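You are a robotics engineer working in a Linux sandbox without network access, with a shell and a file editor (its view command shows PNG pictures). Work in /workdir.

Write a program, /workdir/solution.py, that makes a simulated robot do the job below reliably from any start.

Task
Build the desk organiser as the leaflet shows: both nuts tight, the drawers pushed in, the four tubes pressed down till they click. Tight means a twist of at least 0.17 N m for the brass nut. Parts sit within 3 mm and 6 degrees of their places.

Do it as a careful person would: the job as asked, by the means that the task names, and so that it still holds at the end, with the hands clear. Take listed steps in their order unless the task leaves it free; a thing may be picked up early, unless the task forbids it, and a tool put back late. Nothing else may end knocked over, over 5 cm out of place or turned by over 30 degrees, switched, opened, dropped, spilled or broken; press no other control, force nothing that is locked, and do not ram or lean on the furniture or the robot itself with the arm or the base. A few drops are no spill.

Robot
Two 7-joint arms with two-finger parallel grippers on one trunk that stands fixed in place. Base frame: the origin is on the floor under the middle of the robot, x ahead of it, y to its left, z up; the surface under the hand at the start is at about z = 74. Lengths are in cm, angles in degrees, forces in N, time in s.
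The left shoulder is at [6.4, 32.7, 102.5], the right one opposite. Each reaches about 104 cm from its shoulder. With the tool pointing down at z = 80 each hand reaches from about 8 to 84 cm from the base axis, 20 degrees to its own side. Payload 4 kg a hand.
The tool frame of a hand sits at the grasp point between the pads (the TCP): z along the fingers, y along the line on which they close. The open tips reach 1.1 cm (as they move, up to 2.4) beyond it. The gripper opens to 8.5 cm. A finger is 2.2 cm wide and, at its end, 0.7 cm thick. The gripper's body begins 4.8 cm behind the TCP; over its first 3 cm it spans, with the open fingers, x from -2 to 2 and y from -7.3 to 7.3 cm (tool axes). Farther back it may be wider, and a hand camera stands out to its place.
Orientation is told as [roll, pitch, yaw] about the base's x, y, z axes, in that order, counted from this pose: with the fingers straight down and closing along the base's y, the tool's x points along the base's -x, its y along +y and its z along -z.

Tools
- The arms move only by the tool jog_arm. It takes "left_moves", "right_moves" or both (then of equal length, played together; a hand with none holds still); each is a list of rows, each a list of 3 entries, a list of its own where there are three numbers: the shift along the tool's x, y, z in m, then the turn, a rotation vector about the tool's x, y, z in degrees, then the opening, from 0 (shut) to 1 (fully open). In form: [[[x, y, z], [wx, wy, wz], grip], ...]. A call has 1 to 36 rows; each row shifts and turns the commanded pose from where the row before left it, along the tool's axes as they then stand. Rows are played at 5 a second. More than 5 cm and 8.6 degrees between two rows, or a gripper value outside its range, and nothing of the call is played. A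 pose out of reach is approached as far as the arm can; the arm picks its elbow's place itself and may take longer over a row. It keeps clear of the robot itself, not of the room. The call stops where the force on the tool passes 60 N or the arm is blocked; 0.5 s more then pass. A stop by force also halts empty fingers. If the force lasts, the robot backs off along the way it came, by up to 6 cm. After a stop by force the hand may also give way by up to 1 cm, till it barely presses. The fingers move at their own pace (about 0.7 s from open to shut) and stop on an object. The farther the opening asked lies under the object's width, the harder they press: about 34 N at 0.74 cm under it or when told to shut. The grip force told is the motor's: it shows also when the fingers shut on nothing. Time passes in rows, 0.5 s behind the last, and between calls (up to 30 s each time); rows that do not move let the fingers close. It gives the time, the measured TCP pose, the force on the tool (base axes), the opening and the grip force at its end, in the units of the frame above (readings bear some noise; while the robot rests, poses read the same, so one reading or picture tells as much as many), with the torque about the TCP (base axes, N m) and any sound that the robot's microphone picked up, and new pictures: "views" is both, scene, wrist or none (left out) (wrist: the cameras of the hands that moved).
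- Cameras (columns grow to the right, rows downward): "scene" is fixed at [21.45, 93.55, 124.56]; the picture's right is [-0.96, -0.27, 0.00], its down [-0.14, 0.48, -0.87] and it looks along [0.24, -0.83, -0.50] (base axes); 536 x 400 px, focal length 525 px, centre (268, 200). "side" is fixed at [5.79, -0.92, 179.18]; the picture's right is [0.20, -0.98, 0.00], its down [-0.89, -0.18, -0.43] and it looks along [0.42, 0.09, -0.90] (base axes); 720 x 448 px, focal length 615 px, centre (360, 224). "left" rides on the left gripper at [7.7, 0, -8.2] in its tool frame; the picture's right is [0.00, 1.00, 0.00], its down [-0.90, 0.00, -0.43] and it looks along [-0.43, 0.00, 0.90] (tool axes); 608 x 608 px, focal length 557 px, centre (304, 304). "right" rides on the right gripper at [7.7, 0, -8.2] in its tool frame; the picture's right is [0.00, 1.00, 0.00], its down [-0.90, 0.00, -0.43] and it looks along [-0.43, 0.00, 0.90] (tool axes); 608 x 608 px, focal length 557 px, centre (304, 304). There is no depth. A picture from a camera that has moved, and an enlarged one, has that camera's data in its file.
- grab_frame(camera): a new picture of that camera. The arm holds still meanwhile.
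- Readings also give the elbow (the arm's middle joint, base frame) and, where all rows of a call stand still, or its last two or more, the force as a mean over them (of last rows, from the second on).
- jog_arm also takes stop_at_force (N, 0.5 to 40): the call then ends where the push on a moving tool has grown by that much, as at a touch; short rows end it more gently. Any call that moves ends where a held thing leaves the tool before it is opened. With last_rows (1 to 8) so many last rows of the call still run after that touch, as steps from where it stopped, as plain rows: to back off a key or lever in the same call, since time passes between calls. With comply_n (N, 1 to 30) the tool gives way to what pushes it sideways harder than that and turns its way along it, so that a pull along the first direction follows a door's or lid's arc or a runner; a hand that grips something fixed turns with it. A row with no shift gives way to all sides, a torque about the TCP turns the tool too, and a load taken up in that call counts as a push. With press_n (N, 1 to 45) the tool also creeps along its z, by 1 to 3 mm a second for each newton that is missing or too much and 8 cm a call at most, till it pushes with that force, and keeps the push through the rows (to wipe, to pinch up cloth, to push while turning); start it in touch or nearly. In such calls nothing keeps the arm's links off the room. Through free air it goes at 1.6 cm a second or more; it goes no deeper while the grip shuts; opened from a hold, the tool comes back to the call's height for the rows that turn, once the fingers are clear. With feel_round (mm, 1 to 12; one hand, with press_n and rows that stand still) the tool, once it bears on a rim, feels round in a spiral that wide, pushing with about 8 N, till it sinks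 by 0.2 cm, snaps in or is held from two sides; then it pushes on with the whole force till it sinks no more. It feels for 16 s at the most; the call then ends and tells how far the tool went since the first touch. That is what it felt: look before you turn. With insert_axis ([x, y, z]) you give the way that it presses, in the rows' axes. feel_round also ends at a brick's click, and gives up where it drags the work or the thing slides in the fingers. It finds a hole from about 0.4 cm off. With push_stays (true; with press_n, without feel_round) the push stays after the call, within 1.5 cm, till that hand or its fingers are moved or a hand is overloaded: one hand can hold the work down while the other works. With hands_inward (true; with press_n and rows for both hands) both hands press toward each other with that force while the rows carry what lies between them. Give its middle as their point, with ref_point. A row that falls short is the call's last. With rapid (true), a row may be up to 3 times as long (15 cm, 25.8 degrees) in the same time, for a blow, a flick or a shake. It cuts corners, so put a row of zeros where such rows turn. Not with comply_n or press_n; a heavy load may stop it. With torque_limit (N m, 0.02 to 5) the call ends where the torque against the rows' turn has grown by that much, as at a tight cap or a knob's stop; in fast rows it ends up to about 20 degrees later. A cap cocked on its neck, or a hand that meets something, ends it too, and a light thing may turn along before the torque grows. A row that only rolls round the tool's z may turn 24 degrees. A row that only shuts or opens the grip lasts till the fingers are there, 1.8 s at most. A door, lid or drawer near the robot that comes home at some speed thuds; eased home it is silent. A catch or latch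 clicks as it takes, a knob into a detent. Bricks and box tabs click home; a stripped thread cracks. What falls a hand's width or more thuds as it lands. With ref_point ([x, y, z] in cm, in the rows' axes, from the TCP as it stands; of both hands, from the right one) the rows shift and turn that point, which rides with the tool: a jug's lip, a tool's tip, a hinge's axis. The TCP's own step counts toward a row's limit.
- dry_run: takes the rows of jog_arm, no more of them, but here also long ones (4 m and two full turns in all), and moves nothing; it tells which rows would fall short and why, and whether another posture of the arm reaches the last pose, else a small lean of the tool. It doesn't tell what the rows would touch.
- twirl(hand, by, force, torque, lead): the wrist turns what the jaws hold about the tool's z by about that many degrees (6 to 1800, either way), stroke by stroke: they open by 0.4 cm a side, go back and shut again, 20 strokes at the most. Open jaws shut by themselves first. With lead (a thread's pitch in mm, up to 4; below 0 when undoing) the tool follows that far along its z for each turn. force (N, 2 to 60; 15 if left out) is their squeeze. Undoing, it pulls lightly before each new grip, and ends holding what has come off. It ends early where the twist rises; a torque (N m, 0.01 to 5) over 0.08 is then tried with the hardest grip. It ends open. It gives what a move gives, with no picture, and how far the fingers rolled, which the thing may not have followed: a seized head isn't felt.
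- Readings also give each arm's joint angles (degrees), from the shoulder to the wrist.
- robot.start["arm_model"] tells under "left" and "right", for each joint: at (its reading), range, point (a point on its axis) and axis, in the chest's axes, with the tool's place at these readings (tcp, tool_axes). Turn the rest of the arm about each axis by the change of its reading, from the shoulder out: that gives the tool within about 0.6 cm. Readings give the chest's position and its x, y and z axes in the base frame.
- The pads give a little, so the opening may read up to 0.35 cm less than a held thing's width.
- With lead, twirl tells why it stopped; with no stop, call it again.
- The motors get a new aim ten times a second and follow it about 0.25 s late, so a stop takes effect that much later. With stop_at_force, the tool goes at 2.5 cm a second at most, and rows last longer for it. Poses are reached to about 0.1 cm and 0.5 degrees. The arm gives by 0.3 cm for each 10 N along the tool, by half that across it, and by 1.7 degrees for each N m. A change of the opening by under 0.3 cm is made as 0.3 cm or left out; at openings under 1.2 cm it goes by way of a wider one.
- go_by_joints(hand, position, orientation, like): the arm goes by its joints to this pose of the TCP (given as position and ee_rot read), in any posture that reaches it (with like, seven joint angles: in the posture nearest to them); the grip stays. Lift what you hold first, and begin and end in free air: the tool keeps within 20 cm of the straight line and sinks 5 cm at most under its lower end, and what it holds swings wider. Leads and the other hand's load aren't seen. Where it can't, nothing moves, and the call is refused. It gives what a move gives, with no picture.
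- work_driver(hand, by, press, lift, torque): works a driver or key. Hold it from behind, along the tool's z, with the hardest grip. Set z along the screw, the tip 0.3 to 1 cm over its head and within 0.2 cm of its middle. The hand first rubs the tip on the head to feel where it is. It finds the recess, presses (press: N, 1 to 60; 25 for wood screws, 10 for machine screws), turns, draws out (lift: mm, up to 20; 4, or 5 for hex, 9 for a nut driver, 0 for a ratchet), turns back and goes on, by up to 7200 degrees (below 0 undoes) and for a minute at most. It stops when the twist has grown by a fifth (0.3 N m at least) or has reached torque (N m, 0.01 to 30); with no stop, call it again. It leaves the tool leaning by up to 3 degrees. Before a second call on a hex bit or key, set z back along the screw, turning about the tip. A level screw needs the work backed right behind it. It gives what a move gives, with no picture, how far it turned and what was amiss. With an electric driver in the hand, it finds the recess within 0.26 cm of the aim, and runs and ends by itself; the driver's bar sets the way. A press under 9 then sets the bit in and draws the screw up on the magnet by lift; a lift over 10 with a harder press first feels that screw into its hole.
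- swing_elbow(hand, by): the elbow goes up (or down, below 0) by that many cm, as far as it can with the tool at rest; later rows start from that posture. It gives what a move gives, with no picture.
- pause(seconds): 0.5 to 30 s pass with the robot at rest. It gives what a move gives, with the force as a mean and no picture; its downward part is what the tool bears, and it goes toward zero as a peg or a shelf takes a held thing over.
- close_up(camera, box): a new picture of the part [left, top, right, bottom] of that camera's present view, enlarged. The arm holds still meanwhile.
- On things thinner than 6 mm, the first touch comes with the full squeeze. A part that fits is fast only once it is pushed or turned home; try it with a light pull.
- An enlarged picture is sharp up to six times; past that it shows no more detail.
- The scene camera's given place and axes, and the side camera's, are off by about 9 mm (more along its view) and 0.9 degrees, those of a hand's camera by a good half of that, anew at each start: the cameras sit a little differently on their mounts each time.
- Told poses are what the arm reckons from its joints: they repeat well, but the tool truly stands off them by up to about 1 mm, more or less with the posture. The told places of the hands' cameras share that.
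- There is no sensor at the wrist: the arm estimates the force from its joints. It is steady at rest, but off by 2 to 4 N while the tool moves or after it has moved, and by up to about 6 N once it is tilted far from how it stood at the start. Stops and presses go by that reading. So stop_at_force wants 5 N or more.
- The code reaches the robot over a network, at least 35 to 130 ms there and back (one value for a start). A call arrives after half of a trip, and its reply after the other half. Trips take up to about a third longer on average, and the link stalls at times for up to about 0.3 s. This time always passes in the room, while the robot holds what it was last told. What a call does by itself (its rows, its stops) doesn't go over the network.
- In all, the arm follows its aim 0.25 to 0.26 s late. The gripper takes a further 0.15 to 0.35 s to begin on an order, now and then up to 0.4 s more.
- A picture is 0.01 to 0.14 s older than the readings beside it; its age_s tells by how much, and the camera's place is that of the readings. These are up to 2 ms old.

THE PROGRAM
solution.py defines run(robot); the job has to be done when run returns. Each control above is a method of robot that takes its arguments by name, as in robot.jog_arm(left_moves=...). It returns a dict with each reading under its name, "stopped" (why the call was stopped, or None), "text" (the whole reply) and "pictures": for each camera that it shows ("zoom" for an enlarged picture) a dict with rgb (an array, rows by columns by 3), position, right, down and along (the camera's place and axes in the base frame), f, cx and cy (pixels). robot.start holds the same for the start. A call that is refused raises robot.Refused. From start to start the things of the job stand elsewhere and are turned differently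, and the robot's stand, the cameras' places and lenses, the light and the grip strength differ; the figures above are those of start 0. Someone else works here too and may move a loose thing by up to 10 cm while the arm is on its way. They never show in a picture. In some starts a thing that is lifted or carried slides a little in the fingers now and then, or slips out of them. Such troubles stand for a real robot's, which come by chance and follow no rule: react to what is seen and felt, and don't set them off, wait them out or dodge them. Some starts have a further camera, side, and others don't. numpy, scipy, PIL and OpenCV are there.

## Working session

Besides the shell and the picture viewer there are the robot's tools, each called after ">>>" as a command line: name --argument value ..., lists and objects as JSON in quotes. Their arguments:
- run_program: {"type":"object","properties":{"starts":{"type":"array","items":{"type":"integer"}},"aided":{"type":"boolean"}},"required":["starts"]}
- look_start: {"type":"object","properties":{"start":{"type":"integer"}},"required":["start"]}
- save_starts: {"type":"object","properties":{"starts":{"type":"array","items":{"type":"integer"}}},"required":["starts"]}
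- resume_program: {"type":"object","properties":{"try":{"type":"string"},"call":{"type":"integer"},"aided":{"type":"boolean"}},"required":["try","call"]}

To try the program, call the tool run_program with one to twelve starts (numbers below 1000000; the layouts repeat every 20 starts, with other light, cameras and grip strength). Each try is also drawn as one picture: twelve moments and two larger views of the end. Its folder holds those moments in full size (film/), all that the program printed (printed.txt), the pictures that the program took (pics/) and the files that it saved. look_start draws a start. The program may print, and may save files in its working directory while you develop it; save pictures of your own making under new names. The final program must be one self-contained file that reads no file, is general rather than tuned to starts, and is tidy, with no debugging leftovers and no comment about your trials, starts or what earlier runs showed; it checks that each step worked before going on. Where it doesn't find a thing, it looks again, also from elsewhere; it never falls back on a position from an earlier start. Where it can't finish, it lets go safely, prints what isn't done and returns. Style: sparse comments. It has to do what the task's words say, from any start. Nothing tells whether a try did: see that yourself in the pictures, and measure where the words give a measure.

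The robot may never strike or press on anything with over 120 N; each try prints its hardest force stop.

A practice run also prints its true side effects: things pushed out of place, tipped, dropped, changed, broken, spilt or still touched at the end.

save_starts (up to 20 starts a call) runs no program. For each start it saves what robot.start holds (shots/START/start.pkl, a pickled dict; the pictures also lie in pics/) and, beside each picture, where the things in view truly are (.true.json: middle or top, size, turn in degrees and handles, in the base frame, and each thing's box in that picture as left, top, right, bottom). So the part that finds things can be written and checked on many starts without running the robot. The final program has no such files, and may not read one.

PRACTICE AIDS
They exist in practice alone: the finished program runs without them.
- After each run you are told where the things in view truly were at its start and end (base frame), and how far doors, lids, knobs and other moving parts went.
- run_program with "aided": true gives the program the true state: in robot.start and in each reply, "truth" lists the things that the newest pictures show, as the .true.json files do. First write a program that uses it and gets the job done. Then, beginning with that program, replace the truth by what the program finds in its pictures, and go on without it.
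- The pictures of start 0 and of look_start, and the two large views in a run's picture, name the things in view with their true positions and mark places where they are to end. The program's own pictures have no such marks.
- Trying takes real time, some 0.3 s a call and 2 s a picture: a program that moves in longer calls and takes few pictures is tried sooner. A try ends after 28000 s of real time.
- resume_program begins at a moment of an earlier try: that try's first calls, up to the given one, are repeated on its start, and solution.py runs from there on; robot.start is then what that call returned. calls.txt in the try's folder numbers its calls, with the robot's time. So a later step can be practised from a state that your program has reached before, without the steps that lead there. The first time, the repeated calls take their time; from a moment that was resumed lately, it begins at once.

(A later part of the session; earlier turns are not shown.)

```bash
cd /workdir && cat src/i_handling.py
```

```text
class Handler(Eyes):
    """Taking parts, passing them from hand to hand and setting them down."""

    def __init__(self, robot):
        super().__init__(robot)
        self.planner = Planner(self.world, self.hands)

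    def confirm(self, thing, pose, views):
        fit = self.world.refit(thing.kind, pose, views, [thing])
        if fit.support < 0.75:
            fit = max(fit, self.world.refit(thing.kind, pose, views[-1:], [thing]), key=lambda f: f.support)
        spot, rivals = (pose @ thing.shape.middle)[:2], []
        if thing.kind == "nut":
            rivals.append((self.world.refit("nut", fit.pose @ Pose(1.8 * Z, turn(Y, 180)), views, [thing]), 0.03))
        if fit.support < 0.8:
            rivals += [(f, 0.12) for f in self.world.find(thing.kind, views[-1:], spot - 3, spot + 3, [thing], loose=True)]
        for other, lead in rivals:
            if other.support > max(fit.support + lead, 0.7):
                thing.pose = other.pose
                raise Trouble(f"the {thing.kind} lies otherwise than it seemed")
        if fit.support < 0.55 or fit.colour < 0.4:
            self.world.things.remove(thing)
            self.seek(thing.kind, thing.middle)
            raise Trouble(f"the {thing.kind} is not where it was")
        thing.pose = fit.pose
        return fit.pose

    def pick(self, thing, stance, later):
        hand, grasp = stance.hand, stance.grasp
        hand.set_opening(grasp.opening)
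        self.go(hand, stance.hover, later)
        views = [hand.look()]
        pose = self.confirm(thing, stance.pose, views)
        hand.move((pose @ grasp.tool).along(-3.0))
        views.append(hand.look())
        pose = self.confirm(thing, pose, views)
        self.grip(hand, thing, grasp, pose)
        self.world.things.remove(thing)
        hand.move(hand.aim.up(1.5), step=0.5)

    def grip(self, hand, thing, grasp, pose):
        tool = pose @ grasp.tool
        hand.move(tool.along(-2.6))
        hand.touch(tool, 8, 0.5)
        if hand.pose.gap(tool)[0] > 0.3:
            raise Trouble(f"the fingers met something on their way to the {thing.kind}")
        hand.set_opening(0)
        if abs(hand.width - grasp.width) > 0.3:
            hand.set_opening(grasp.opening)
            raise Trouble(f"the fingers missed the {thing.kind}")
        held = hand.pose.inv @ pose
        R = aligning(held.R @ grasp.tool.R[:, 1], Y) @ held.R
        hand.load, hand.grasp, hand.held = thing, grasp, Pose(held @ grasp.point * (1, 0, 1) - R @ grasp.point, R)

    def put_off(self, hand):
        """Enters the held part among the things on the table."""
        thing, hand.load = hand.load, None
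        thing.pose = hand.pose @ hand.held
        self.world.things.append(thing)
        return thing

    def let_go(self, hand):
        hand.set_opening(hand.grasp.opening)
        hand.move(hand.aim.along(-HOVER))

    def feel_hold(self, hand, view, doubt=0.0):
        """Finds how the part sits in the fingers; tells whether it has slid or turned between the pads."""
        own = norm(view.tool.p - hand.pose.p) < 1
        tool = view.tool if own else hand.pose
        shape, pose, point = hand.load.shape, tool @ hand.held, hand.grasp.point
        blockers = [] if own else self.in_the_way(loads=False) + self.world.blockers()

        def fitted(start, down, swing):
            about = np.eye(6)
            about[:3, 3:] = -np.radians(np.cross(np.eye(3), point))
            prior = spread(vec(0.1, 0.06, down) + doubt, (0.7, swing, 0.5), (tool.inv @ start).R.T)
            if hand.load.kind in ROUND:
                prior[3:, 3:] += 10 * np.outer(ROUND[hand.load.kind], ROUND[hand.load.kind])
            return Fit(shape, start, [view], about.T @ prior @ about, blockers, 0.25 + doubt)

        stayed = fitted(pose, 0.07, 1.5)
        fits = [fitted(p, 0.25, 4) for p in slides(view, shape, pose, point, tool, blockers)]
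        fits = [f for f in fits if f.support > stayed.support + 0.06
                and (not own or (f.pose @ point - pose @ point) @ tool.R[:, 2] > -0.06)]
        fit = max(fits, key=lambda f: f.support, default=stayed)
        if fit.support < 0.5:
            raise Trouble(f"the {hand.load.kind} is not made out in the fingers")
        hand.held = tool.inv @ fit.pose
        return fit is not stayed

    def look_at_hold(self, hand, target):
        """Lets the other hand's camera see the held part from the side, with the organiser as the mark."""
        view, base = self.watch(hand, target, 70).look(), self.floor.pose
        self.fix_base(view)
        shift = base @ self.floor.pose.inv
        if norm(shift @ target - target) < 0.4:
            view.tool, view.camera = shift @ view.tool, shift @ view.camera
            self.move_base(base)
            self.feel_hold(hand, view)
        else:
            self.feel_hold(hand, view, 0.1)

    def pass_on(self, give, take, later):
        giver, taker = give.hand, take.hand
        thing = giver.load
        self.go(giver, give.tool, [give.hover])
        self.feel_hold(giver, giver.look())
        taker.set_opening(take.grasp.opening)
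        pose = giver.pose @ giver.held @ give.pose.inv @ take.pose
        self.go(taker, (pose @ take.grasp.tool).along(-HOVER - 4), later, alone=False)
        views = []
        for back in (HOVER + 4, HOVER - 1, 3.0):
            taker.move((pose @ take.grasp.tool).along(-back))
            views.append(taker.look())
        fit = self.world.fit(thing.kind, pose, views, extra=self.in_the_way(loads=False), slack=2)
        if fit.support < 0.5:
            raise Trouble(f"the {thing.kind} is not seen in the other hand")
        self.grip(taker, thing, take.grasp, fit.pose)
        giver.load = None
        giver.set_opening(give.grasp.opening)
        giver.move(giver.aim.along(-HOVER - 3))

    def set_down(self, hand, place):
        self.go(hand, place.tool.up(3), [place.tool, place.hover])
        with contextlib.suppress(Trouble):
            self.feel_hold(hand, hand.look())
        below = (place.pose @ hand.load.shape.corners)[:, 2].min()
        low = min((hand.aim @ hand.held @ hand.load.shape.corners)[:, 2].min() - below,
                  (hand.aim @ gripper(hand.width).corners)[:, 2].min() - self.world.table - 0.05)
        hand.touch(hand.aim.up(-low), 7, 0.3)
        self.put_off(hand)
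        self.let_go(hand)

    def free_spots(self, thing, near):
        """Places on the bare table with room for the thing and the fingers, nearest first."""
        spots = sorted(grid((-6, -12), (4, 12), 2) + near[:2], key=lambda s: norm((s - near[:2]) * (2, 1)))
        points = np.vstack([circle(r * (thing.shape.radius + 2), n=16) for r in (0.3, 0.65, 1)])
        return [s for s in spots if all(clearance(t.shape.prisms, t.pose.inv @ lifted(points + s, self.world.table + 0.6)).min() > 0.5
                                        for t in self.world.things if t is not thing)]

    def layings(self, thing):
        """For each way to rest, from upright on, poses on the free table: in front of the organiser, or close by."""
        spots = self.free_spots(thing, self.spare)[:2] + [s for s in self.free_spots(thing, thing.middle)[:1]
                                                          if norm(s - thing.middle[:2]) < 5]
        for rest in sorted((r[0] for r in RESTS[thing.kind] if not r[3]), key=lambda r: r.tilt):
            yield [flat(*spot, self.world.table, yaw) @ rest for spot in spots
                   for yaw in (range(0, 360, 45) if rest.tilt or thing.kind != "nut" else (0,))]

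    def put_away(self, hand):
        """Sets the held part down where it came from or on the free table."""
        thing = hand.load
        pose = hand.aim @ hand.held
        low = (pose @ thing.shape.corners)[:, 2].min() - self.world.table
        as_held = [Pose((*spot, pose.p[2] - low), pose.R) for spot in self.free_spots(thing, self.spare)[:3]]
        for goals in [[thing.pose], *self.layings(thing), as_held]:
            for place in self.planner.stances(thing.kind, goals, hand, hand.grasp, []):
                return self.set_down(hand, place)
        raise Trouble(f"there is no place to set the {thing.kind} down")

    def relay(self, thing, picks, suits):
        """Sets a part down on the free table in a pose that suits, or from which it can be turned nearer to upright."""
        ahead = []
        for goals in self.layings(thing):
            pairs = [pair for goal in goals for pair in self.planner.direct(thing, picks, [goal], fine=False)[:2]]
            for pick, place in sorted(pairs, key=lambda p: p[0].cost + p[1].cost + p[0].pose.gap(p[1].pose)[0] / 10)[:24]:
                later = [pick.tool, pick.tool.up(HOVER), place.tool.up(HOVER), place.tool, place.hover]
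                if pick.hand.can_go(pick.hover, later, 92):
                    then = self.planner.picks(thing, place.pose)
                    if suits(then) or self.planner.direct(thing, then, ahead, fine=False):
                        self.pick(thing, pick, later)
                        self.set_down(pick.hand, place)
                        return True
            ahead = goals[::3]
        return False
```

```bash
cd /workdir && cat src/j_builder.py
```

```text
PITCH, NUT_GAP, FREE_TURN, SNUG, TIGHT = 0.08, 0.45, 1770, 0.06, 0.25
DRAWER_OUT = 4.6


class Job:
    def __init__(self, name, kind, x, y, z):
        self.name, self.kind, self.seat = name, kind, flat(x, y, z)
        self.thing, self.turned, self.tries = None, 0.0, 0
        self.done = self.doubtful = self.checked = self.clicked = False
        # Where the hand lets go of the part.
        self.first = self.seat.shifted({"drawer": -DRAWER_OUT * X, "nut": 0.35 * Z}.get(kind, 0))
        self.entry = {"deck": 1.8, "nut": 0.9, "reel": 1.7}.get(kind, 0.8)
        # From here the part does not hide the places that it goes into.
        self.peek = {"deck": vec(4, 0, 6), "wall": vec(0, -2 if y > 5 else 2, 3.2),
                     "drawer": vec(-6.5, 0, 5)}.get(kind, (self.entry + 2) * Z)


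def leaflet_steps():
    return [[Job(f"{side} wall", "wall", 0, y, FLOOR_TOP) for side, y in (("right", -10), ("middle", 0), ("left", 10))],
            [Job("deck", "deck", 0, 0, FLOOR_TOP + WALL_HEIGHT)],
            [Job(f"{side} nut", "nut", *rod, DECK_TOP) for side, rod in zip(("left", "right"), RODS)],
            [Job(f"{side} drawer", "drawer", -0.5, y, FLOOR_TOP) for side, y in (("left", 5), ("right", -5))],
            [Job(f"{colour} tube", colour, *hole, DECK_TOP) for colour, hole in TUBE_HOLES.items()],
            [Job(f"{side} cheek", "cheek", 0, y, DECK_TOP) for side, y in (("inner", -2.8), ("outer", -5.6))]
            + [Job("divider", "divider", 0, -8.2, DECK_TOP)],
            [Job("reel", "reel", 0, -4.2, DECK_TOP + 3.1)]]


def rolls(tool):
    return [tool @ Pose(R=turn(Z, a)) for a in (85, 0, -85, 0)]


class Builder(Handler):
    def __init__(self, robot):
        super().__init__(robot)
        self.steps = leaflet_steps()
        self.jobs = sum(self.steps, [])

    def build(self):
        self.persist("survey", self.survey)
        self.assemble()

    def assemble(self):
        for _ in range(3):
            for step in self.steps:
                # A part that cannot be got at waits till the others of its step are out of the way.
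                for job in step * 3:
                    if not job.done:
                        with contextlib.suppress(Blocked):
                            self.install(job)
                if not all(job.done for job in step):
                    raise Trouble("a part cannot be got at")
            self.persist("last look", self.review)
            if all(job.done for job in self.jobs):
                break

    def install(self, job):
        def step():
            try:
                if not job.thing:
                    self.build_in(*self.fetch(job), job)
                if not job.checked:
                    self.check(job, self.look_at(self.looker(job.thing.middle), job.thing.middle, 28, 0, -5))
                self.finish(job)
                job.done = True
            finally:
                job.doubtful = True

        self.persist(job.name, step)

    def persist(self, name, step):
        trouble = None
        for _ in range(9):
            try:
                if trouble:
                    self.recover(trouble)
                return step()
            except (Trouble, self.robot.Refused) as error:
                print(f"{name}: {error}")
                if isinstance(error, Blocked):
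                    raise
                trouble = error
        raise Trouble(f"{name}: given up")

    def leave(self):
        """Sets down what is still held and takes the hands clear."""
        def clear():
            for hand in self.hands:
                if hand.load:
                    self.put_away(hand)
            for hand in self.hands:
                self.park(hand)

        self.persist("clearing the hands", clear)

    def recover(self, trouble):
        """Backs the hands off and brings the world up to date."""
        lost = []
        for hand in self.hands:
            try:
                hand.call("pause", seconds=0.5)
            except Dropped:
                lost.append((hand.load.kind, hand.pose.p))
                hand.load = None
        for hand in sorted(self.hands, key=lambda h: bool(h.load)):
            if hand.aim.p[2] < 97:
                hand.move(hand.aim.up(3) if hand.load else hand.aim.along(-HOVER))
        if isinstance(trouble, Lost):
            self.find_base()
        for kind, spot in lost:
            self.seek(kind, spot)

    def goal(self, job):
        return self.floor.pose @ (job.first if job.kind == "drawer" else job.seat)

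    def path_of(self, job, place):
        """The poses that the tool passes while it builds the part in."""
        start = place.tool.shifted(self.floor.pose.R @ job.peek)
        if job.kind == "drawer":
            return [start, start.at_height(place.tool.p[2]), place.tool, place.hover]
        return [start, place.tool.up(job.peek[2]), place.tool, *(rolls(place.tool) if job.kind == "nut" else ()), place.hover]

    def fetch(self, job):
        """Gets a part for the job into a hand, in a grasp that it can be built in with."""
        for hand in self.hands:
            if hand.load:
                job.tries += 1
                for place in self.planner.stances(job.kind, [self.goal(job)], hand, hand.grasp, [], 3):
                    start, *later = self.path_of(job, place)
                    if job.tries % 4 and hand.can_go(start, later, 92):
                        return hand, place
                self.put_away(hand)
        for _ in range(4):
            loose = [t for t in self.world.all(job.kind) if not t.seat] or [self.seek(job.kind)]
            options = []
            for thing in sorted(loose, key=lambda t: norm(t.middle - self.floor.pose.p) + t.pose.tilt):
                if thing.pose.tilt > 10:
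                    self.world.things.remove(thing)
                    thing = self.seek(job.kind, thing.middle)
                options.append((thing, self.planner.picks(thing)))
                for pick, later, meeting, place in self.ways(job, *options[-1]):
                    self.pick(thing, pick, later)
                    if meeting:
                        self.pass_on(*meeting)
                    return place.hand, place
            if not any(self.relay(t, picks, lambda then: any(self.ways(job, t, then))) for t, picks in options):
                break
        raise Blocked(f"no way to hold the {job.name} was found")

    def ways(self, job, thing, picks):
        """Plans that take the thing to the job's place, in one hand or passed on to the other."""
        goals = [self.goal(job)]
        for pick, place in self.planner.direct(thing, picks, goals)[:8]:
            later = [pick.tool, pick.tool.up(HOVER), *self.path_of(job, place)]
            if pick.hand.can_go(pick.hover, later, 92):
                yield pick, later, None, place
        spot = vec(np.clip(self.spare[0], 40, 50), np.clip(self.spare[1], -6, 6), self.world.table + 17)
        for pick in sorted(picks, key=lambda s: s.cost)[:6] if job.kind not in ("nut", "reel", "drawer", "deck") else ():
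            for give, take in itertools.islice(self.planner.meetings(job.kind, pick, spot), 8):
                for place in self.planner.stances(job.kind, goals, take.hand, take.grasp, [thing], 2):
                    first, second = [pick.tool, pick.tool.up(HOVER), give.tool, give.hover], [take.tool, *self.path_of(job, place)]
                    if pick.hand.can_go(pick.hover, first, 92) and take.hand.can_go(take.hover, second, 92):
                        yield pick, first, (give, take, second), place

    def aim(self, hand, job, view, doubt=0.0):
        """Finds the organiser and the held part in a picture; gives the tool's pose with the part at its place."""
        job.doubtful |= self.feel_hold(hand, view, doubt)
        self.fix_base(view)
        return self.tool_for(job, hand, hand.pose @ hand.held)

    def tool_for(self, job, hand, near):
        return min((self.goal(job) @ k for k in likenesses(job.kind)), key=lambda p: p.gap(near)[1]) @ hand.held.inv

    def build_in(self, hand, place, job):
        if job.kind == "drawer":
            return self.slide_in(hand, place, job)
        force, rest = {"nut": (6, 0.68), "reel": (6, 0.25)}.get(job.kind, (14, 0.25))
        self.go(hand, self.tool_for(job, hand, place.pose).shifted(self.floor.pose.R @ job.peek), self.path_of(job, place)[1:])
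        goal = self.aim(hand, job, hand.look())
        hand.move(goal.up(job.peek[2]), goal.up(job.entry + 1.2))
        if job.doubtful and job.kind != "nut":
            self.look_at_hold(hand, self.goal(job).p + 2 * Z)
            goal = self.tool_for(job, hand, hand.pose @ hand.held)
        corners = hand.held @ hand.load.shape.corners
        heights = (goal @ corners)[:, 2]
        hand.settle(goal.up(job.entry + 0.4), corners[heights < heights.min() + 0.7])
        clicks = hand.clicks
        for radius in (0, 0.15, 0.25, 0.35):
            if radius:
                hand.wiggle(radius, min(force / 30, hand.aim.p[2] - goal.p[2]))
            hand.touch(goal.up(-0.3), force)
            if hand.pose.p[2] - goal.p[2] < rest or hand.clicks > clicks:
                break
        else:
            raise Trouble(f"the {job.kind} does not go into its place")
        if job.kind in TUBE_LENGTHS:
            if hand.clicks == clicks:
                hand.touch(hand.aim.up(-1.5), 30, 0.15)
            job.clicked = hand.clicks > clicks
        self.enter(job, hand)
        if job.kind == "nut":
            self.twirl(hand, job, 360, SNUG)
        else:
            self.let_go(hand)
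        self.check(job, hand.look())

    def enter(self, job, hand):
        """Counts the held part as built in."""
        job.thing, job.turned, job.checked = self.put_off(hand), 0.0, False
        job.thing.seat = job.first
        self.move_base(self.floor.pose)

    def slide_in(self, hand, place, job):
        """Enters the drawer under the other hand's camera; the organiser is too light to stop a wrong push."""
        def out(by, rise=0.14):
            return goal.shifted(self.floor.pose.R @ vec(-by, 0, rise))

        goal = self.tool_for(job, hand, place.pose)
        self.go(hand, out(6.5, 5), self.path_of(job, place)[1:])
        watcher = self.watch(hand, self.goal(job) @ vec(-2, 0, 3), 45)
        goal = self.aim(hand, job, watcher.look(), 0.1)
        hand.move(out(6.5, 5), out(5.6, 0.6))
        for _ in range(2):
            goal = self.aim(hand, job, watcher.look(), 0.1)
            hand.settle(out(5.4), hand.held @ hand.load.shape.corners, self.floor.pose.R[:, 0])
        base = self.floor.pose
        try:
            for by in (3.4, 0):
                hand.touch(out(by), 8, 0.3)
                self.fix_base(watcher.look())
                if norm(hand.pose.p - out(by).p) > 0.5 or norm(self.floor.pose @ job.seat.p - base @ job.seat.p) > 0.3:
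                    raise Trouble("the drawer does not go into its bay")
        except Trouble:
            hand.move(out(6.5))
            raise
        self.enter(job, hand)
        self.let_go(hand)
        self.check(job, watcher.look())

    def measure(self, job, thing, view, slack=2.0):
        """The part's fit in the picture, and its pose counted from its place."""
        others = [(t.shape, t.pose, -0.025) for t in self.world.things if t.seat and t is not thing] + self.in_the_way()
        fit = self.world.fit(job.kind, thing.pose, [view], [t for t in self.world.things if t.seat] + [thing], others, slack=slack)
        off = min(((self.floor.pose @ job.seat).inv @ fit.pose @ k for k in likenesses(job.kind)), key=lambda p: Pose().gap(p)[1])
        return fit, off

    def check(self, job, view):
        """Looks whether the part that was let go sits at its place."""
        self.fix_base(view)
        fit, off = self.measure(job, job.thing, view)
        miss = norm(off.p + job.seat.p - job.first.p)
        job.checked = job.clicked or (fit.support > 0.55 and miss < {"nut": 0.45, "drawer": 0.5}.get(job.kind, 0.25) and off.tilt < 4)
        if not job.checked:
            job.thing.seat, job.thing.pose, job.thing = None, fit.pose, None
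            raise Trouble(f"the {job.kind} does not sit at its place")

    def finish(self, job):
        if job.kind == "drawer":
            self.push_home(job)
        elif job.kind in TUBE_LENGTHS and not job.clicked:
            self.press_down(job)
        elif job.kind == "nut":
            # A nut that bears on the deck alone levers its other end up, so both stop short of it at first.
            while job.turned < FREE_TURN:
                self.screw(job, min(720, FREE_TURN + 6 - job.turned), SNUG)
            other = next(j for j in self.jobs if j.kind == "nut" and j is not job)
            if other.thing:
                for nut, torque in ((job, SNUG), (other, TIGHT), (job, TIGHT), (other, TIGHT)):
                    if not any(self.screw(nut, 640, torque) for _ in range(4)):
                        raise Trouble(f"the {nut.name} does not get tight")

    def twirl(self, hand, job, by, torque):
        """Screws a nut on; tells whether the twist rose to the torque."""
        text = hand.call("twirl", by=by, force=20, torque=torque, lead=10 * PITCH)["text"]
        rolled = re.search(r"fingers rolled: (-?[\d.]+)", text)
        job.turned += float(rolled.group(1)) if rolled else by
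        hand.opening = hand.width if hand.width > 3 else 0.0
        hand.set_opening(grasps("nut")[0].opening)
        hand.move(hand.aim.along(-3.5))
        if "nothing" in text:
            raise Trouble("the fingers lost the nut")
        return "rose to the torque" in text

    def come_to(self, job, grasp, then):
        """Brings a hand over a part that is built in."""
        options = [s for hand in self.hands for s in self.planner.stances(job.kind, [job.thing.pose], hand, grasp, [job.thing], 5)]
        for stance in sorted(options, key=lambda s: s.cost + s.hand.aim.gap(s.tool)[0] / 30):
            later = [stance.tool, *then(stance.tool)]
            if stance.hand.can_go(stance.hover, later, 92):
                stance.hand.set_opening(grasp.opening)
                self.go(stance.hand, stance.tool.along(-3.5), later)
                return stance
        raise Trouble(f"no hand reaches the {job.name}")

    def press_down(self, job):
        """Presses on a tube's rim with the fingertips."""
        grasp = Grasp((0, 0, TUBE_LENGTHS[job.kind] + 0.5), Y, -Z, 0, 1.7, 0)
        stance = self.come_to(job, grasp, lambda tool: [tool.up(-2)])
        hand, clicks = stance.hand, stance.hand.clicks
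        self.fix_base(hand.look())
        tool = Pose(job.thing.pose @ grasp.tool.p, stance.tool.R)
        hand.move(tool)
        hand.touch(tool.up(-2), 35, 0.15)
        hand.move(tool.up(3))
        job.clicked = hand.clicks > clicks
        if not job.clicked:
            raise Trouble("no click was heard")

    def screw(self, job, by, torque):
        """Turns a nut that is on its rod."""
        grasp, nut = grasps("nut")[0], job.thing
        nut.seat = job.seat.up(max(NUT_GAP - PITCH * job.turned / 360, 0))
        self.move_base(self.floor.pose)
        stance = self.come_to(job, grasp, rolls)
        hand = stance.hand
        view = hand.look()
        self.fix_base(view)
        fit, off = self.measure(job, nut, view)
        if fit.support < 0.55 or norm(off.p[:2]) > 0.3:
            self.world.things.remove(nut)
            job.thing = None
            raise Trouble("the nut is not on its rod")
        if off.p[2] - (nut.seat.p - job.seat.p)[2] > 0.22:
            job.turned -= 360
        tool = Pose(nut.pose @ grasp.tool.p, stance.tool.R)
        hand.settle(tool.along(-1.6))
        hand.touch(tool, 8, 0.4)
        if hand.pose.gap(tool)[0] > 0.3:
            raise Trouble("the fingers met something on their way to the nut")
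        return self.twirl(hand, job, by, torque) and off.p[2] < 0.35

    def push_home(self, job):
        """Pushes the drawer in by its knob with the fingertips."""
        drawer = job.thing

        def pushing(out, pitch):
            R = tool_pose(KNOB, self.floor.pose.yaw, pitch).R
            return Pose(self.floor.pose @ job.seat @ (KNOB - vec(out, 0, 0.25)) - R @ vec(-1.1, 0, tip_reach(0)), R)

        def cost(option):
            hand, pitch = option
            room = self.world.room(gripper(0), pushing(0, pitch), [drawer])
            return hand.strain(pushing(0, pitch)) + hand.aim.gap(pushing(0, pitch))[0] / 15 + 10 * max(0.6 - room, 0)

        hand, pitch = min(itertools.product(self.hands, (-4, -15, -30)), key=cost)
        hand.set_opening(0)
        out = job.seat.p[0] - drawer.seat.p[0]
        self.go(hand, pushing(out + 1.5, pitch), [pushing(0, pitch)])
        for beyond in (0.15, 0.3):
            hand.touch(pushing(-beyond, pitch), 8, 0.25)
            hand.move(pushing(2, pitch), pushing(4, pitch).up(14))
            view = hand.look()
            drawer.seat = job.seat
            self.move_base(self.floor.pose)
            self.fix_base(view)
            fit, off = self.measure(job, drawer, view, 0.1)
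            if fit.support > 0.55 and norm(off.p[1:]) < 0.3 and off.p[0] > -0.15:
                return
            hand.move(pushing(2, pitch))
        raise Trouble("the drawer does not go in")

    def review(self):
        """Looks whether the parts that only rest in the organiser are still at their places."""
        middle = self.floor.pose @ vec(-2, -2, 6)
        hand, amiss = self.looker(middle), [job for job in self.jobs if job.kind in ("drawer", "cheek", "divider", "reel")]
        for yaw in (0, 25, -25):
            view = self.look_at(hand, middle, 35, yaw)
            self.fix_base(view)
            for job in list(amiss):
                fit, off = self.measure(job, job.thing, view, 0.3)
                if fit.count < 20 or (fit.support > 0.5 and norm(off.p) < 0.3):
                    amiss.remove(job)
            if not amiss:
                return
        for job in amiss:
            print(f"{job.name}: no longer at its place")
            job.done = False
            if job.kind == "drawer":
                job.thing.seat = job.first
            else:
                self.world.things.remove(job.thing)
                job.thing = None


def run(robot):
    builder = Builder(robot)
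    for step in (builder.build, builder.leave):
        try:
            step()
        except Trouble as error:
            print(error)
    left = [job.name for job in builder.jobs if not job.done]
    print("Not done: " + ", ".join(left) if left else "The organiser is built.")
```

```bash
cd /workdir && cat src/f_world.py; cat dev/trace.py dev/off.py dev/rr.py dev/resume.sh dev/make.sh dev/lg.sh
```

```text
def resting(kind, axis=X, degrees=0.0):
    R = turn(axis, degrees)
    return Pose((0, 0, -(SHAPES[kind].corners @ R[2]).min()), R)


# How things may rest: the pose on their support, the period of the yaw, the search step, and whether in a slot.
RESTS = {
    "floor": [(Pose(), 360, 1.0, False)],
    "deck": [(Pose(), 360, 1.0, False)],
    "reel": [(Pose(1.6 * Z), 180, 0.45, True), (resting("reel"), 180, 0.45, False),
             (resting("reel", X, 63.5), 360, 0.45, False), (resting("reel", X, 90), 0, 0.45, False)],
    "nut": [(Pose(), 0, 0.3, False), (resting("nut", X, 180), 0, 0.3, False), (resting("nut", Y, 90), 360, 0.3, False)],
    "drawer": [(Pose(), 360, 0.7, False)] + [(resting("drawer", *r), 360, 0.7, False)
                                             for r in ((X, 90), (X, -90), (Y, 90), (X, 180))],
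    **{kind: [(Pose(), 180, 0.35, True), (resting(kind, X, 90), period, 0.5, False)]
       for kind, period in (("wall", 180), ("cheek", 360), ("divider", 360))},
    **{kind: [(Pose(), 0, 0.45, True), (resting(kind, Y, 90), 360, 0.5, False), (resting(kind, X, 180), 0, 0.45, False)]
       for kind in TUBE_LENGTHS},
}
PLATFORMS = {"board": BOARD_TOP, "floor": FLOOR_TOP, "deck": DECK_THICKNESS}
ROUND = {"nut": Z, "reel": Y, **{kind: Z for kind in TUBE_LENGTHS}}
SEEN, CERTAIN = 0.5, 0.78
PAD_LINES = [((-1.07, 0.01, -0.6), (-1.07, 0.01, -2.2)), ((-0.5, 0, -0.04), (0.55, 0, -0.04)), ((1.02, 0.2, -0.24), (1.02, 0.55, -0.24))]


class Thing:
    def __init__(self, kind, pose):
        self.kind, self.shape, self.pose = kind, SHAPES[kind], pose
        self.seat = None

    @property
    def middle(self):
        return self.pose @ self.shape.middle


def grid(low, high, step):
    return np.stack(np.meshgrid(*(np.arange(a, b + 1e-6, step) for a, b in zip(low, high))), -1).reshape(-1, 2)


def overlap(a, pose_a, b, pose_b):
    if norm(pose_a @ a.middle - pose_b @ b.middle) > a.radius + b.radius:
        return False
    inner = (pose_b.inv @ pose_a) @ (a.skin[:, :3] - 0.15 * a.skin[:, 3:])
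    return (clearance(b.prisms, inner) < 0.1).mean() > 0.3


class World:
    """What is known of the things on the table; a thing in a hand is not among them."""

    def __init__(self):
        self.table, self.things = 74.0, []

    def all(self, kind):
        return [t for t in self.things if t.kind == kind]

    def add(self, kind, pose):
        self.things.append(Thing(kind, pose))
        return self.things[-1]

    def blockers(self, skip=()):
        return [(t.shape, t.pose, -0.03 if t.kind in PLATFORMS else 0.05)
                for t in self.things if t not in skip and t.kind != "leaflet"]

    def level(self, spots, skip=()):
        """The height of what a thing would rest on at these spots."""
        z = np.full(len(spots), self.table)
        for t in self.things:
            if t.kind in PLATFORMS and t not in skip:
                local = (t.pose.inv @ lifted(spots, t.pose.p[2]))[:, :2]
                on = ((local > t.shape.low[:2]) & (local < t.shape.high[:2])).all(1)
                z[on] = np.maximum(z[on], t.pose.p[2] + PLATFORMS[t.kind])
        return z

    def room(self, shape, pose, skip=()):
        """The least gap to the other things; flat supports count as a little farther, as their height is well known."""
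        gaps = [(pose @ shape.corners)[:, 2].min() - self.table + 0.08]
        gaps += [room_between(shape, pose, t.shape, t.pose) + 0.08 * (t.kind in PLATFORMS) for t in self.things if t not in skip]
        return min(gaps)

    def taken(self, kind, pose, skip):
        """Whether a known thing already fills this place."""
        return any(overlap(SHAPES[kind], pose, t.shape, t.pose)
                   for t in self.things if t not in skip and t.kind not in PLATFORMS and t.kind != "leaflet")

    def fit(self, kind, pose, views, skip=(), extra=(), reach=0.4, slack=1.0):
        spin = 0.3 if kind in ROUND and pose.tilt < 10 else 4
        prior = spread((0.6, 0.6, 0.15 * slack), (slack, slack, spin), pose.R.T)
        if kind in ROUND:
            prior[3:, 3:] += 10 * np.outer(ROUND[kind], ROUND[kind])
        return Fit(SHAPES[kind], pose, views, prior, self.blockers(skip) + list(extra), reach)

    def settled(self, kind, pose, skip=()):
        """The nearest pose in which the thing rests squarely on what is under it."""
        shape = SHAPES[kind]
        if kind in ROUND:
            axis = pose.R @ ROUND[kind]
            up = np.sign(axis[2]) * axis if abs(axis[2]) > 0.7 else unit(Z - axis[2] * axis)
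        else:
            up = max(np.vstack([pose.R.T, -pose.R.T]), key=lambda a: a[2])
        R = aligning(up, Z) @ pose.R
        p = pose @ shape.middle - R @ shape.middle
        heights = [-(shape.corners @ R[2]).min()] + [r.p[2] for r, *_, slotted in RESTS[kind] if slotted]
        level = self.level((pose @ shape.middle)[None, :2], skip)[0]
        return Pose((*p[:2], min(level + np.array(heights), key=lambda z: abs(z - p[2]))), R)

    def refit(self, kind, pose, views, skip=(), extra=()):
        """Fits a loose thing anew; it counts as resting squarely unless the pictures tell against that."""
        free = self.fit(kind, pose, views, skip, extra, slack=3)
        square = self.fit(kind, self.settled(kind, free.pose, skip), views, skip, extra, 0.25, 0.15)
        return square if square.support > free.support - 0.08 else free

    def organiser(self):
        """The floor with what is built in, and the other things as blockers."""
        built = [t for t in self.things if t.seat]
        plates = [t for t in built if t.kind in ("floor", "wall", "deck", "cheek", "divider")]
        shape = Assembly([(t.shape, t.seat) for t in plates], [(t.shape, t.seat) for t in built if t not in plates])
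        return shape, self.blockers(built)

    def fit_organiser(self, pose, views, extra=(), reach=0.4, slack=1.0):
        shape, blockers = self.organiser()
        prior = spread((0.6, 0.6, 0.06 * slack), (0.15 * slack, 0.15 * slack, 2), pose.R.T)
        return Fit(shape, pose, views, prior, blockers + list(extra), reach, flat(*pose.p[:2], self.table, pose.yaw))

    def find(self, kind, views, low, high, skip=(), yaws=None, count=1, loose=False):
        """Up to count fits of a kind of thing whose middle lies between low and high, best first."""
        shape, fits = SHAPES[kind], []
        for rest, period, step, slotted in RESTS[kind]:
            spots = grid(low, high, step)
            spots = lifted(spots, self.table if kind in PLATFORMS else self.level(spots, skip))
            pitch = np.degrees(1.2 * step / shape.radius)
            turns = np.arange(0, period or 1, pitch)
            if slotted:
                spots = spots[spots[:, 2] > self.table + 0.5]
                turns = [t.pose.yaw for t in self.things if t.kind in ("board", "floor")] if period else turns
            elif yaws is not None:
                turns = np.arange(yaws[0], yaws[1], pitch)
            poses = [f for view in views for f in search(view, shape, rest, turns, spots, step, count + 2, loose)]
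            tried = []
            for _, pose in sorted(poses, key=lambda f: -f[0]):
                if len(tried) < 4 * count + 4 and not self.taken(kind, pose, skip) and not any(
                        norm(pose.p - p.p) < step and (not period or abs(wrap(pose.gap(p)[1], period)) < 12) for p in tried):
                    tried.append(pose)
                    fits.append(self.fit(kind, pose, views, skip, reach=0.8 * step, slack=1 + 4 * loose))
            kept = []
            for fit in sorted(fits, key=lambda f: -f.quality):
                if fit.quality > SEEN and not any(room_between(shape, fit.pose, shape, k.pose) < -0.15
                                                  or overlap(shape, fit.pose, shape, k.pose) for k in kept):
                    kept.append(fit)
            if len(kept) >= count and kept[count - 1].quality > CERTAIN:
                break
        return kept[:count]

    def find_board(self, views, low, high):
        """The tray that the parts come on, from the patch of its colour."""
        shape, step = SHAPES["board"], 0.25
        spots = lifted(grid(low, high, step), self.table + BOARD_TOP)
        patch = np.zeros(len(spots), bool)
        for view in views:
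            pixels = view.project(spots)
            patch |= view.inside(pixels) & (view.paint("board")[view.cells(pixels)] > 0.7)
        patch = cv2.morphologyEx(np.uint8(patch).reshape(-1, int((spots[:, 1] == spots[0, 1]).sum())), cv2.MORPH_OPEN, np.ones((4, 4)))
        _, labels, stats, _ = cv2.connectedComponentsWithStats(cv2.dilate(patch, np.ones((7, 7))))
        if len(stats) < 2:
            return None
        inside = (labels == 1 + stats[1:, cv2.CC_STAT_AREA].argmax()) & (patch > 0)
        centre, size, yaw = cv2.minAreaRect(np.float32(spots[inside.ravel(), :2]))
        if abs(np.sort(size)[::-1] - 2 * shape.high[:2]).max() > 4:
            return None
        pose = flat(*centre, self.table, wrap(yaw + 90 * (size[0] < size[1]), 180))
        pose = Fit(shape, pose, views, spread((1, 1, 0.01), (0.01, 0.01, 2)), self.blockers(), 1.0).pose
        return flat(*pose.p[:2], self.table, pose.yaw)


def pad_outline(opening):
    """Edge rows along the silhouette of both fingertips, as the hand's camera sees them."""
    h, tip, rows = opening / 2, tip_reach(opening), []
    for side, (a, b) in itertools.product((1, -1), PAD_LINES):
        a, b = (vec(x, side * (h + y), tip + z) for x, y, z in (a, b))
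        rows += [np.r_[a + t * (b - a), unit(b - a), X, Z, 0] for t in np.linspace(0, 1, 8)]
    return np.array(rows)


def calibrate(mount, views, things):
    """The camera's place on the hand, and the flat things' poses, from the fingertips and from views from several sides."""
    poses, pads = [t.pose for t in things], pad_outline(FULL_OPENING)
    still, brightest = copy.copy(views[0]), np.max([v.smooth for v in views], axis=0)
    for reach in (0, 0, 30, 5, 3):
        sights, rough = [], not reach
        for view, (i, thing) in itertools.product(views, enumerate(things)):
            view.camera, pose = view.tool @ mount, poses[i]
            if rough:
                spots = lifted(grid((pose @ thing.shape.middle)[:2] - 2.5, (pose @ thing.shape.middle)[:2] + 2.5, 0.5), pose.p[2])
                pose = next((p for _, p in search(view, thing.shape, Pose(), pose.yaw + vec(-1.5, 0, 1.5), spots, 0.5, 1, True)), pose)
            fit = Fit(thing.shape, pose, [view], spread((1, 1, 1), (1, 1, 2)), reach=0.5 if rough else 0.25)
            if fit.quality > 0.7 and fit.count > 120:
                noise = np.linalg.inv(fit.information) + np.diag([0.05] * 3 + [0.1] * 3) ** 2
                sights.append((view.tool, view.camera.inv @ fit.pose, i, np.linalg.cholesky(np.linalg.inv(noise)).T))
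        # The wide search must not see the edges within the dark fingers.
        still.camera, still.smooth = mount, np.maximum(brightest, np.float32(0.55 * still.white + 12) * (reach > 9))
        targets, normals, weights = still.find_edges(pads, Pose(), reach or 1)

        def unpack(x):
            return CAMERA.nudged(x[:6]), [flat(a, b, x[6], yaw) for a, b, yaw in x[7:].reshape(-1, 3)]

        def misses(x):
            still.camera, at = unpack(x)
            return np.concatenate([x[:6] / np.repeat((0.9, 0.5), 3), (x[6:] - first[6:]) / 5,
                                   ((targets - still.project(pads[:, :3])) * normals).sum(1) * weights * bool(reach) / 2]
                                  + [w @ (tool @ still.camera @ seen).offset(at[i]) for tool, seen, i, w in sights])

        first = np.concatenate([CAMERA.offset(mount), poses[0].p[2:]] + [np.r_[p.p[:2], p.yaw] for p in poses])
        x = least_squares(misses, first, loss="soft_l1", f_scale=1.5).x
        mount, poses = unpack(x)
    for view in views:
        view.camera = view.tool @ mount
    fingers, others = np.split(abs(misses(x)[len(x):]), [len(pads)])
    good = (others.reshape(-1, 6).max(1) < 3) & (((fingers < 0.7) & (weights > 0.3)).mean() > 0.75)
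    return mount, poses, len({id(s[0]) for s, ok in zip(sights, good) if ok})


# ---- dev only ----
import pickle, time, traceback, os
np.set_printoptions(precision=2, suppress=True, linewidth=200)
LOG = open('log.txt', 'w')
T0 = time.process_time()
NOW = {'t': 0, 'calls': 0, 'pic': 0}
def note(*a):
    print(f"[{NOW['t']:.0f} c{NOW['calls']} cpu{time.process_time()-T0:.0f}]", *a, file=LOG, flush=True)
def P(p): return f"{p.p} y{p.yaw:.1f} t{p.tilt:.1f}"
class Spy:
    def __init__(s, r): s.r = r; s.start = r.start; s.Refused = r.Refused
    def __getattr__(s, name):
        def f(**k):
            NOW['calls'] += 1
            try: r = getattr(s.r, name)(**k)
            except s.r.Refused as e:
                note('REFUSED', name, e); raise
            NOW['t'] = r.get('t', NOW['t']) or NOW['t']
            side = k.get('hand') or ('left' if 'left_moves' in k else 'right')
            extra = [l for l in r['text'].split('\n') if l.strip() and not l.startswith(('stops so far', 't:', 'left_', 'right_', 'chest', 'left joints', 'right joints'))]
            extra = [l.replace("the force on the tool changed by as much as was asked; the commanded pose now lies on the row's line, as far along as the tool got", 'FORCE') for l in extra]
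            opts = {a: b for a, b in k.items() if not a.endswith('_moves') and a not in ('like', 'position', 'orientation', 'hand')}
            if name == 'grab_frame': pass
            elif name == 'dry_run':
                if 'fall short' in r['text']: note('    dry', side, r['text'][:150].replace('\n', ' '))
            else:
                n = len(k.get(side + '_moves', []))
                note('   ' + ('!' if opts or extra else ' '), name[:5], side[0], n, opts or '', np.array(r[side + '_position']), np.array(r[side + '_ee_rot']), 'F', np.array(r[side + '_force']), 'w', r[side + '_width'], r[side + '_finger_force'],
                     'q', np.round(r[side + '_joint angles']).astype(int) if name != 'jog_arm' or n > 8 else '', extra or '')
            return r
        return f
VIEWS = []
_look = Hand.look
def look(self):
    v = _look(self); v.n = NOW['pic'] = len(VIEWS)
    VIEWS.append(dict(side=self.side, tool=(v.tool.p, v.tool.R), width=self.width, call=NOW['calls'], f=v.f, t=NOW['t']))
    cv2.imwrite(f'v{v.n:03d}.png', v.rgb[..., ::-1]); note('  look', v.n, self.side, P(v.tool))
    return v
Hand.look = look
class _K(dict):
    def __missing__(s, k): return 'organiser'
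KINDS = _K({id(s): k for k, s in SHAPES.items()})
FITS = []
def keep(fit, tag, before=None):
    FITS.append(dict(tag=tag, kind=KINDS[id(fit.shape)], pose=(fit.pose.p, fit.pose.R), views=[v.n for v in fit.views], cams=[(v.camera.p, v.camera.R) for v in fit.views], q=fit.quality, before=before and (before.p, before.R), members=[(KINDS[id(s)], p.p, p.R) for s, p in fit.shape.members],
                     blockers=[(KINDS[id(s)] if id(s) in KINDS else round(2 * s.prisms[5].outline[:, 0].min(), 1), p.p, p.R, m) for s, p, m in fit.blockers]))
    note('  FIT', len(FITS) - 1, tag, KINDS[id(fit.shape)], [v.n for v in fit.views], P(fit.pose), f'q{fit.quality:.2f} s{fit.support:.2f} c{fit.colour:.2f} n{fit.count}', '' if before is None else f'd{before.offset(fit.pose)}')
def wrapm(cls, name, after=None, before=None):
    if not hasattr(cls, name): return
    g = getattr(cls, name)
    def f(self, *a, **k):
        c = before(self, *a, **k) if before else None
        r = g(self, *a, **k)
        if after: after(self, r, c, *a, **k)
        return r
    setattr(cls, name, f)
INFIND = [0]
def _b(s, *a, **k): INFIND[0] += 1
def _a(s, r, c, kind, *a, **k):
    INFIND[0] -= 1
    for f in r: keep(f, 'find')
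    if not r: note('  find', kind, 'nothing')
wrapm(World, 'find', _a, _b)
wrapm(World, 'fit', lambda s, r, c, kind, pose, *a, **k: INFIND[0] or keep(r, 'fit', pose))
def _a2(s, r, c, kind, pose, *a, **k):
    INFIND[0] -= 1; INFIND[0] or keep(r, 'refit', pose)
wrapm(World, 'refit', _a2, _b)
RECENT = []
wrapm(Fit, '__init__', lambda s, r, c, *a, **k: (RECENT.append(s), RECENT.__delitem__(slice(0, -8))))
def _held(s, r, c, hand, view, *a, **k):
    f = min(RECENT, key=lambda f: norm((hand.pose @ hand.held).offset(f.pose)))
    keep(f, 'SLID' if r else 'held', hand.pose @ c); note('     in tool', Pose(hand.held @ hand.grasp.point).p, turn_of(hand.held.R @ hand.grasp.tool.R), [round(g.support, 2) for g in RECENT[-5:]])
wrapm(Builder, 'feel_hold', _held, lambda s, hand, *a, **k: hand.held)
wrapm(World, 'fit_organiser', lambda s, r, c, pose, *a, **k: keep(r, 'base', pose))
wrapm(Builder, 'measure', lambda s, r, c, job, *a: note('     off', job.name, r[1].p, turn_of(r[1].R)))
wrapm(Builder, 'aim', lambda s, r, c, *a: note('     goal', r.p))
def U(p): return p and (p.p.tolist(), p.R.tolist())
def save_state(s):
    st = dict(table=s.world.table, spare=list(s.spare), things=[(t.kind, U(t.pose), U(t.seat)) for t in s.world.things],
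              jobs=[s.world.things.index(j.thing) if j.thing in s.world.things else None for j in s.jobs], done=[(j.done, j.turned) for j in s.jobs],
              hands=[(U(h.mount), list(h.white), U(h.aim), h.opening) for h in s.hands], model=s.robot.start['arm_model'])
    pickle.dump(st, open(f"state_{NOW['calls']}.pkl", 'wb'))
def load_state(robot, blob):
    import base64
    st = pickle.loads(base64.b64decode(blob)); V = lambda u: u and Pose(*u)
    if 'arm_model' not in robot.start: robot.start['arm_model'] = st['model']
    s = Builder(robot); s.world.table, s.spare = st['table'], np.array(st['spare'])
    for k, p, seat in st['things']: s.world.add(k, V(p)).seat = V(seat)
    s.floor, s.deck = s.world.all('floor')[0], s.world.all('deck')[0]; s.floor.seat = Pose()
    for j, i, d in zip(s.jobs, st['jobs'], st['done']): j.thing, (j.done, j.turned) = (None if i is None else s.world.things[i]), (d if isinstance(d, tuple) else (d, 0))
    for j in s.jobs: j.checked = bool(j.thing)
    for h, (m, w, aim, o) in zip(s.hands, st['hands']): h.mount, h.white, h.aim, h.opening = V(m), np.array(w), V(aim), o
    return s
wrapm(Builder, 'install', None, lambda s, job: (note('=== JOB', job.name), save_state(s)))
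wrapm(Hand, 'wiggle', None, lambda s, r, d: note(' WIGGLE', r, round(d, 2)))
def S(s): return f"{s.hand.side} tool {s.tool.p} yaw {heading(-s.tool.R[:,0]):.0f} tilt {angle(s.tool.R[:,2],-Z):.0f} pt {s.grasp.point} w {s.grasp.width} cost {s.cost:.2f}"
wrapm(Builder, 'pick', None, lambda s, t, st, *a: note(' PICK', t.kind, S(st)))
wrapm(Builder, 'build_in', None, lambda s, h, st, *a: note(' PLACE', S(st)))
wrapm(Builder, 'set_down', None, lambda s, h, st=None, *a: note(' SETDOWN', st and S(st)))
wrapm(Builder, 'pass_on', None, lambda s, a, b, *c: note(' PASS', S(a), '->', S(b)))
_cal = calibrate
def calibrate(m, v, t):
    r = _cal(m, v, t); note('CAL', CAMERA.offset(r[0]), [P(p) for p in r[1]], r[2]); return r
_print = print
def print(*a, **k):
    if 'file' in k or str(a[0]).startswith(('Not done', 'The org')): _print(*[str(x)[:50] if 'file' not in k else x for x in a], **k)
    if 'file' not in k: note('PRINT', *a)
_init = Builder.__init__
B = []
def init(self, robot):
    _init(self, robot); B.append(self)
Builder.__init__ = init
_run = run
def run(robot):
    try: (DEV if 'DEV' in globals() else _run)(Spy(robot))
    except Exception:
        note(traceback.format_exc()); _print(traceback.format_exc().strip().split('\n')[-1])
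    finally:
        note('END'); pickle.dump(dict(views=VIEWS, fits=FITS, mounts={h.side: (h.mount.p, h.mount.R, h.white) for h in B[0].hands}), open('trace.pkl', 'wb'))
# offline: B=state('015_start104',174) gives a Builder on a fake robot
exec(open('/workdir/dev/rr.py').read())
import base64,re
class FakeRobot:
    class Refused(Exception): pass
    def __init__(s,n): s.start=pickle.load(open(f'/workdir/shots/{n%20}/start.pkl','rb'))
_t=open('/workdir/dev/trace.py').read()
exec(_t[_t.index('def load_state'):_t.index("wrapm(Builder, 'install'")])
exec(_t[_t.index('def S(s)'):_t.index("wrapm(Builder, 'pick'")])
def P(p): return f"{p.p} y{p.yaw:.1f} t{p.tilt:.1f}"
def state(run,call):
    d=sorted(glob.glob(f'/workdir/runs/{run}*'))[0]; n=int(re.search(r'start(\d+)',d)[1])
    return load_state(FakeRobot(n),base64.b64encode(open(f'{d}/state_{call}.pkl','rb').read()))
# load a run: R=load('runs/006_start0'); R.view(n)
exec(open('/workdir/dev/lib.py').read())
from PIL import Image
class Run:
    def __init__(s,d):
        if not d.startswith('runs'): d=sorted(glob.glob(f'/workdir/runs/{d}*'))[0]
        s.d=d; s.t=pickle.load(open(d+'/trace.pkl','rb'))
    def view(s,n):
        v=s.t['views'][n]; p,R,white=s.t['mounts'][v['side']]
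        tool=Pose(*v['tool']); ax=tool.R@CAMERA.R
        rgb=np.array(Image.open(f'{s.d}/v{n:03d}.png').convert('RGB'))
        w=View(dict(rgb=rgb,right=ax[:,0],down=ax[:,1],along=ax[:,2],f=v['f'],cx=304,cy=304),tool.p,Pose(p,R),v['width'],white); w.n=n; w.side=v['side']
        return w
    def fit(s,i,k=-1,up=2,crop=True):
        f=s.t['fits'][i]; v=s.view(f['views'][k]); v.camera=Pose(*f['cams'][k]); pose=Pose(*f['pose'])
        shape=SHAPES.get(f['kind'])
        if shape is None:
            ms=[(k,SHAPES[k],Pose(p,R)) for k,p,R in f['members']]; pl=("floor", "wall", "deck", "cheek", "divider")
            shape=Assembly([m[1:] for m in ms if m[0] in pl],[m[1:] for m in ms if m[0] not in pl]); shape.corners=shape.edges[:,:3]
        im=overlay(v,[(shape,pose)],[(SHAPES.get(k) or gripper(k),Pose(p,R),m) for k,p,R,m in f['blockers']],up)
        if crop:
            u=v.project(pose@shape.corners)*up; a=np.clip(u.min(0)-30,0,608*up).astype(int); b=np.clip(u.max(0)+30,0,608*up).astype(int)
            if (b-a).min()>10: im=im[a[1]:b[1],a[0]:b[0]]
        return (f"{i} {f['tag']} {f['kind']} q{f['q']:.2f}",im)
#!/bin/bash
# resume.sh RUNPREFIX CALL [extra.py]: solution.py that goes on from a saved state
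cd /workdir
f=$(ls runs/$1*/state_$2.pkl | head -1)
{ echo "BLOB = '$(base64 -w0 $f)'"; if [ -n "$3" ]; then cat $3; else echo "def DEV(robot):
    NOW['calls'] = $2
    b = load_state(robot, BLOB); b.assemble(); b.leave()"; fi; } > tmp/_res.py
dev/make.sh tmp/_res.py
#!/bin/bash
# make.sh [final | extra dev files]
cd /workdir
if [ "$1" = final ]; then cat src/*.py > solution.py; else cat src/*.py dev/trace.py "$@" > solution.py; fi
python -m py_compile solution.py
#!/bin/bash
# lg.sh RUN FROMCALL TOCALL: log between calls (ALL=1: plain moves too)
f=$(ls -d /workdir/runs/$1* | tail -1)/log.txt
awk -v a="$2" -v b="$3" '{c=substr($2,2)+0} /^\[/{p=(c>=a&&c<=b)} p' $f | sed -E 's/^\[[0-9]+ (c[0-9]+) cpu[0-9]+\]/\1/; s/ +/ /g; s/\[ /[/g; s/ \]/]/g; s/ q $//; s/ q +$//; s/stop_at_force/saf/; s/jog_a //' | if [ -z "$ALL" ]; then grep -vE '^c[0-9]+ ([lr] [0-9]+ |look )'; else cat; fi | cut -c1-${W:-250}
```

```bash
cd /workdir && python dev/sm.py 019_start111 | grep -v "survey: [J ]*\['" | cut -c1-700; grep -n "PRINT\|=== JOB" runs/019_start111/log.txt | cut -c1-160
```

```text
# 019_start111 Not done: green tube, blue tube, pink tube,  END 1370s cpu206
   [c138] left nut: pick(r y15 t0 c3.29) REF J <42 refit nut s0.60 c0.87 n138> <44 refit nut s0.58 c0.89 n279> !!c149 the nut lies otherwise than it seemed | pick(r y30 t1 c3.15) <47 refit nut s0.59 c0.87 n138> <49 refit nut s0.66 c0.89 n279> !!c161 the fingers missed the nut | pick(r y30 t0 c2.40) <50 refit nut s0.22 c0.05 n150> <51 refit nut s0.22 c0.05 n150> !!c167 the nut lies otherwise than it seemed | pick(r y0 t2 c1.95) place(r y1 t0 c1.82) tw360 tw720 tw696
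   [c206] right nut: pick(l y-45 t42 c5.02) J <68 refit nut s0.59 c0.93 n138> <70 refit nut s0.57 c0.93 n255> setdown(l y-60 t42 c4.18) pick(r y-0 t0 c1.56) ['left hand out of reach, approached as far as the arm can: row 6 (row 6: joint 5, 6 at its end (1 i J <73 refit nut s0.58 c0.91 n137> <75 refit nut s0.67 c0.93 n277> place(r y0 t0 c1.69) tw360 tw720 tw696 tw334T tw396T tw2T tw2T
   [c295] left drawer: pick(l y-0 t1 c0.17) place(l y-0 t0 c0.00) off[-4.75 0.17 0.05] [0.67 0.12 0.03]
   [c346] right drawer: pick(l y-44 t15 c0.68) <109 refit drawe s0.63 c0.61 n790> place(l y-1 t15 c0.26) off[-4.68 0.15 0.07] [0.67 0.16 0.13]
   [c397] green tube: J <123 find green s0.69 c0.71 n223> !!c407 no way to hold the green tube was found |
60:[105 c54 cpu65] === JOB right wall
94:[175 c79 cpu67] === JOB middle wall
123:[198 c98 cpu68] === JOB left wall
151:[219 c116 cpu70] === JOB deck
183:[245 c138 cpu72] === JOB left nut
199:[277 c149 cpu77] PRINT left nut: the nut lies otherwise than it seemed
216:[292 c161 cpu80] PRINT left nut: the fingers missed the nut
227:[299 c167 cpu83] PRINT left nut: the nut lies otherwise than it seemed
283:[495 c206 cpu88] === JOB right nut
400:[918 c295 cpu130] === JOB left drawer
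469:[999 c346 cpu143] === JOB right drawer
538:[1074 c397 cpu155] === JOB green tube
547:[1090 c407 cpu159] PRINT green tube: no way to hold the green tube was found
548:[1090 c407 cpu159] === JOB yellow tube
582:[1127 c435 cpu166] PRINT yellow tube: the yellow is not seen in the other hand
665:[1240 c504 cpu175] === JOB blue tube
672:[1251 c512 cpu180] PRINT blue tube: no way to hold the blue tube was found
673:[1251 c512 cpu180] === JOB pink tube
679:[1261 c518 cpu182] PRINT pink tube: no way to hold the pink tube was found
680:[1261 c518 cpu182] === JOB green tube
686:[1269 c524 cpu185] PRINT green tube: no way to hold the green tube was found
687:[1269 c524 cpu185] === JOB blue tube
693:[1278 c530 cpu190] PRINT blue tube: no way to hold the blue tube was found
694:[1278 c530 cpu190] === JOB pink tube
700:[1288 c536 cpu193] PRINT pink tube: no way to hold the pink tube was found
701:[1288 c536 cpu193] === JOB green tube
707:[1297 c542 cpu195] PRINT green tube: no way to hold the green tube was found
708:[1297 c542 cpu195] === JOB blue tube
714:[1306 c548 cpu200] PRINT blue tube: no way to hold the blue tube was found
715:[1306 c548 cpu200] === JOB pink tube
742:[1364 c580 cpu206] PRINT pink tube: no way to hold the pink tube was found
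743:[1364 c580 cpu206] PRINT a part cannot be got at
745:[1370 c582 cpu206] PRINT Not done: green tube, blue tube, pink tube, inner cheek, outer cheek, divider, reel
```

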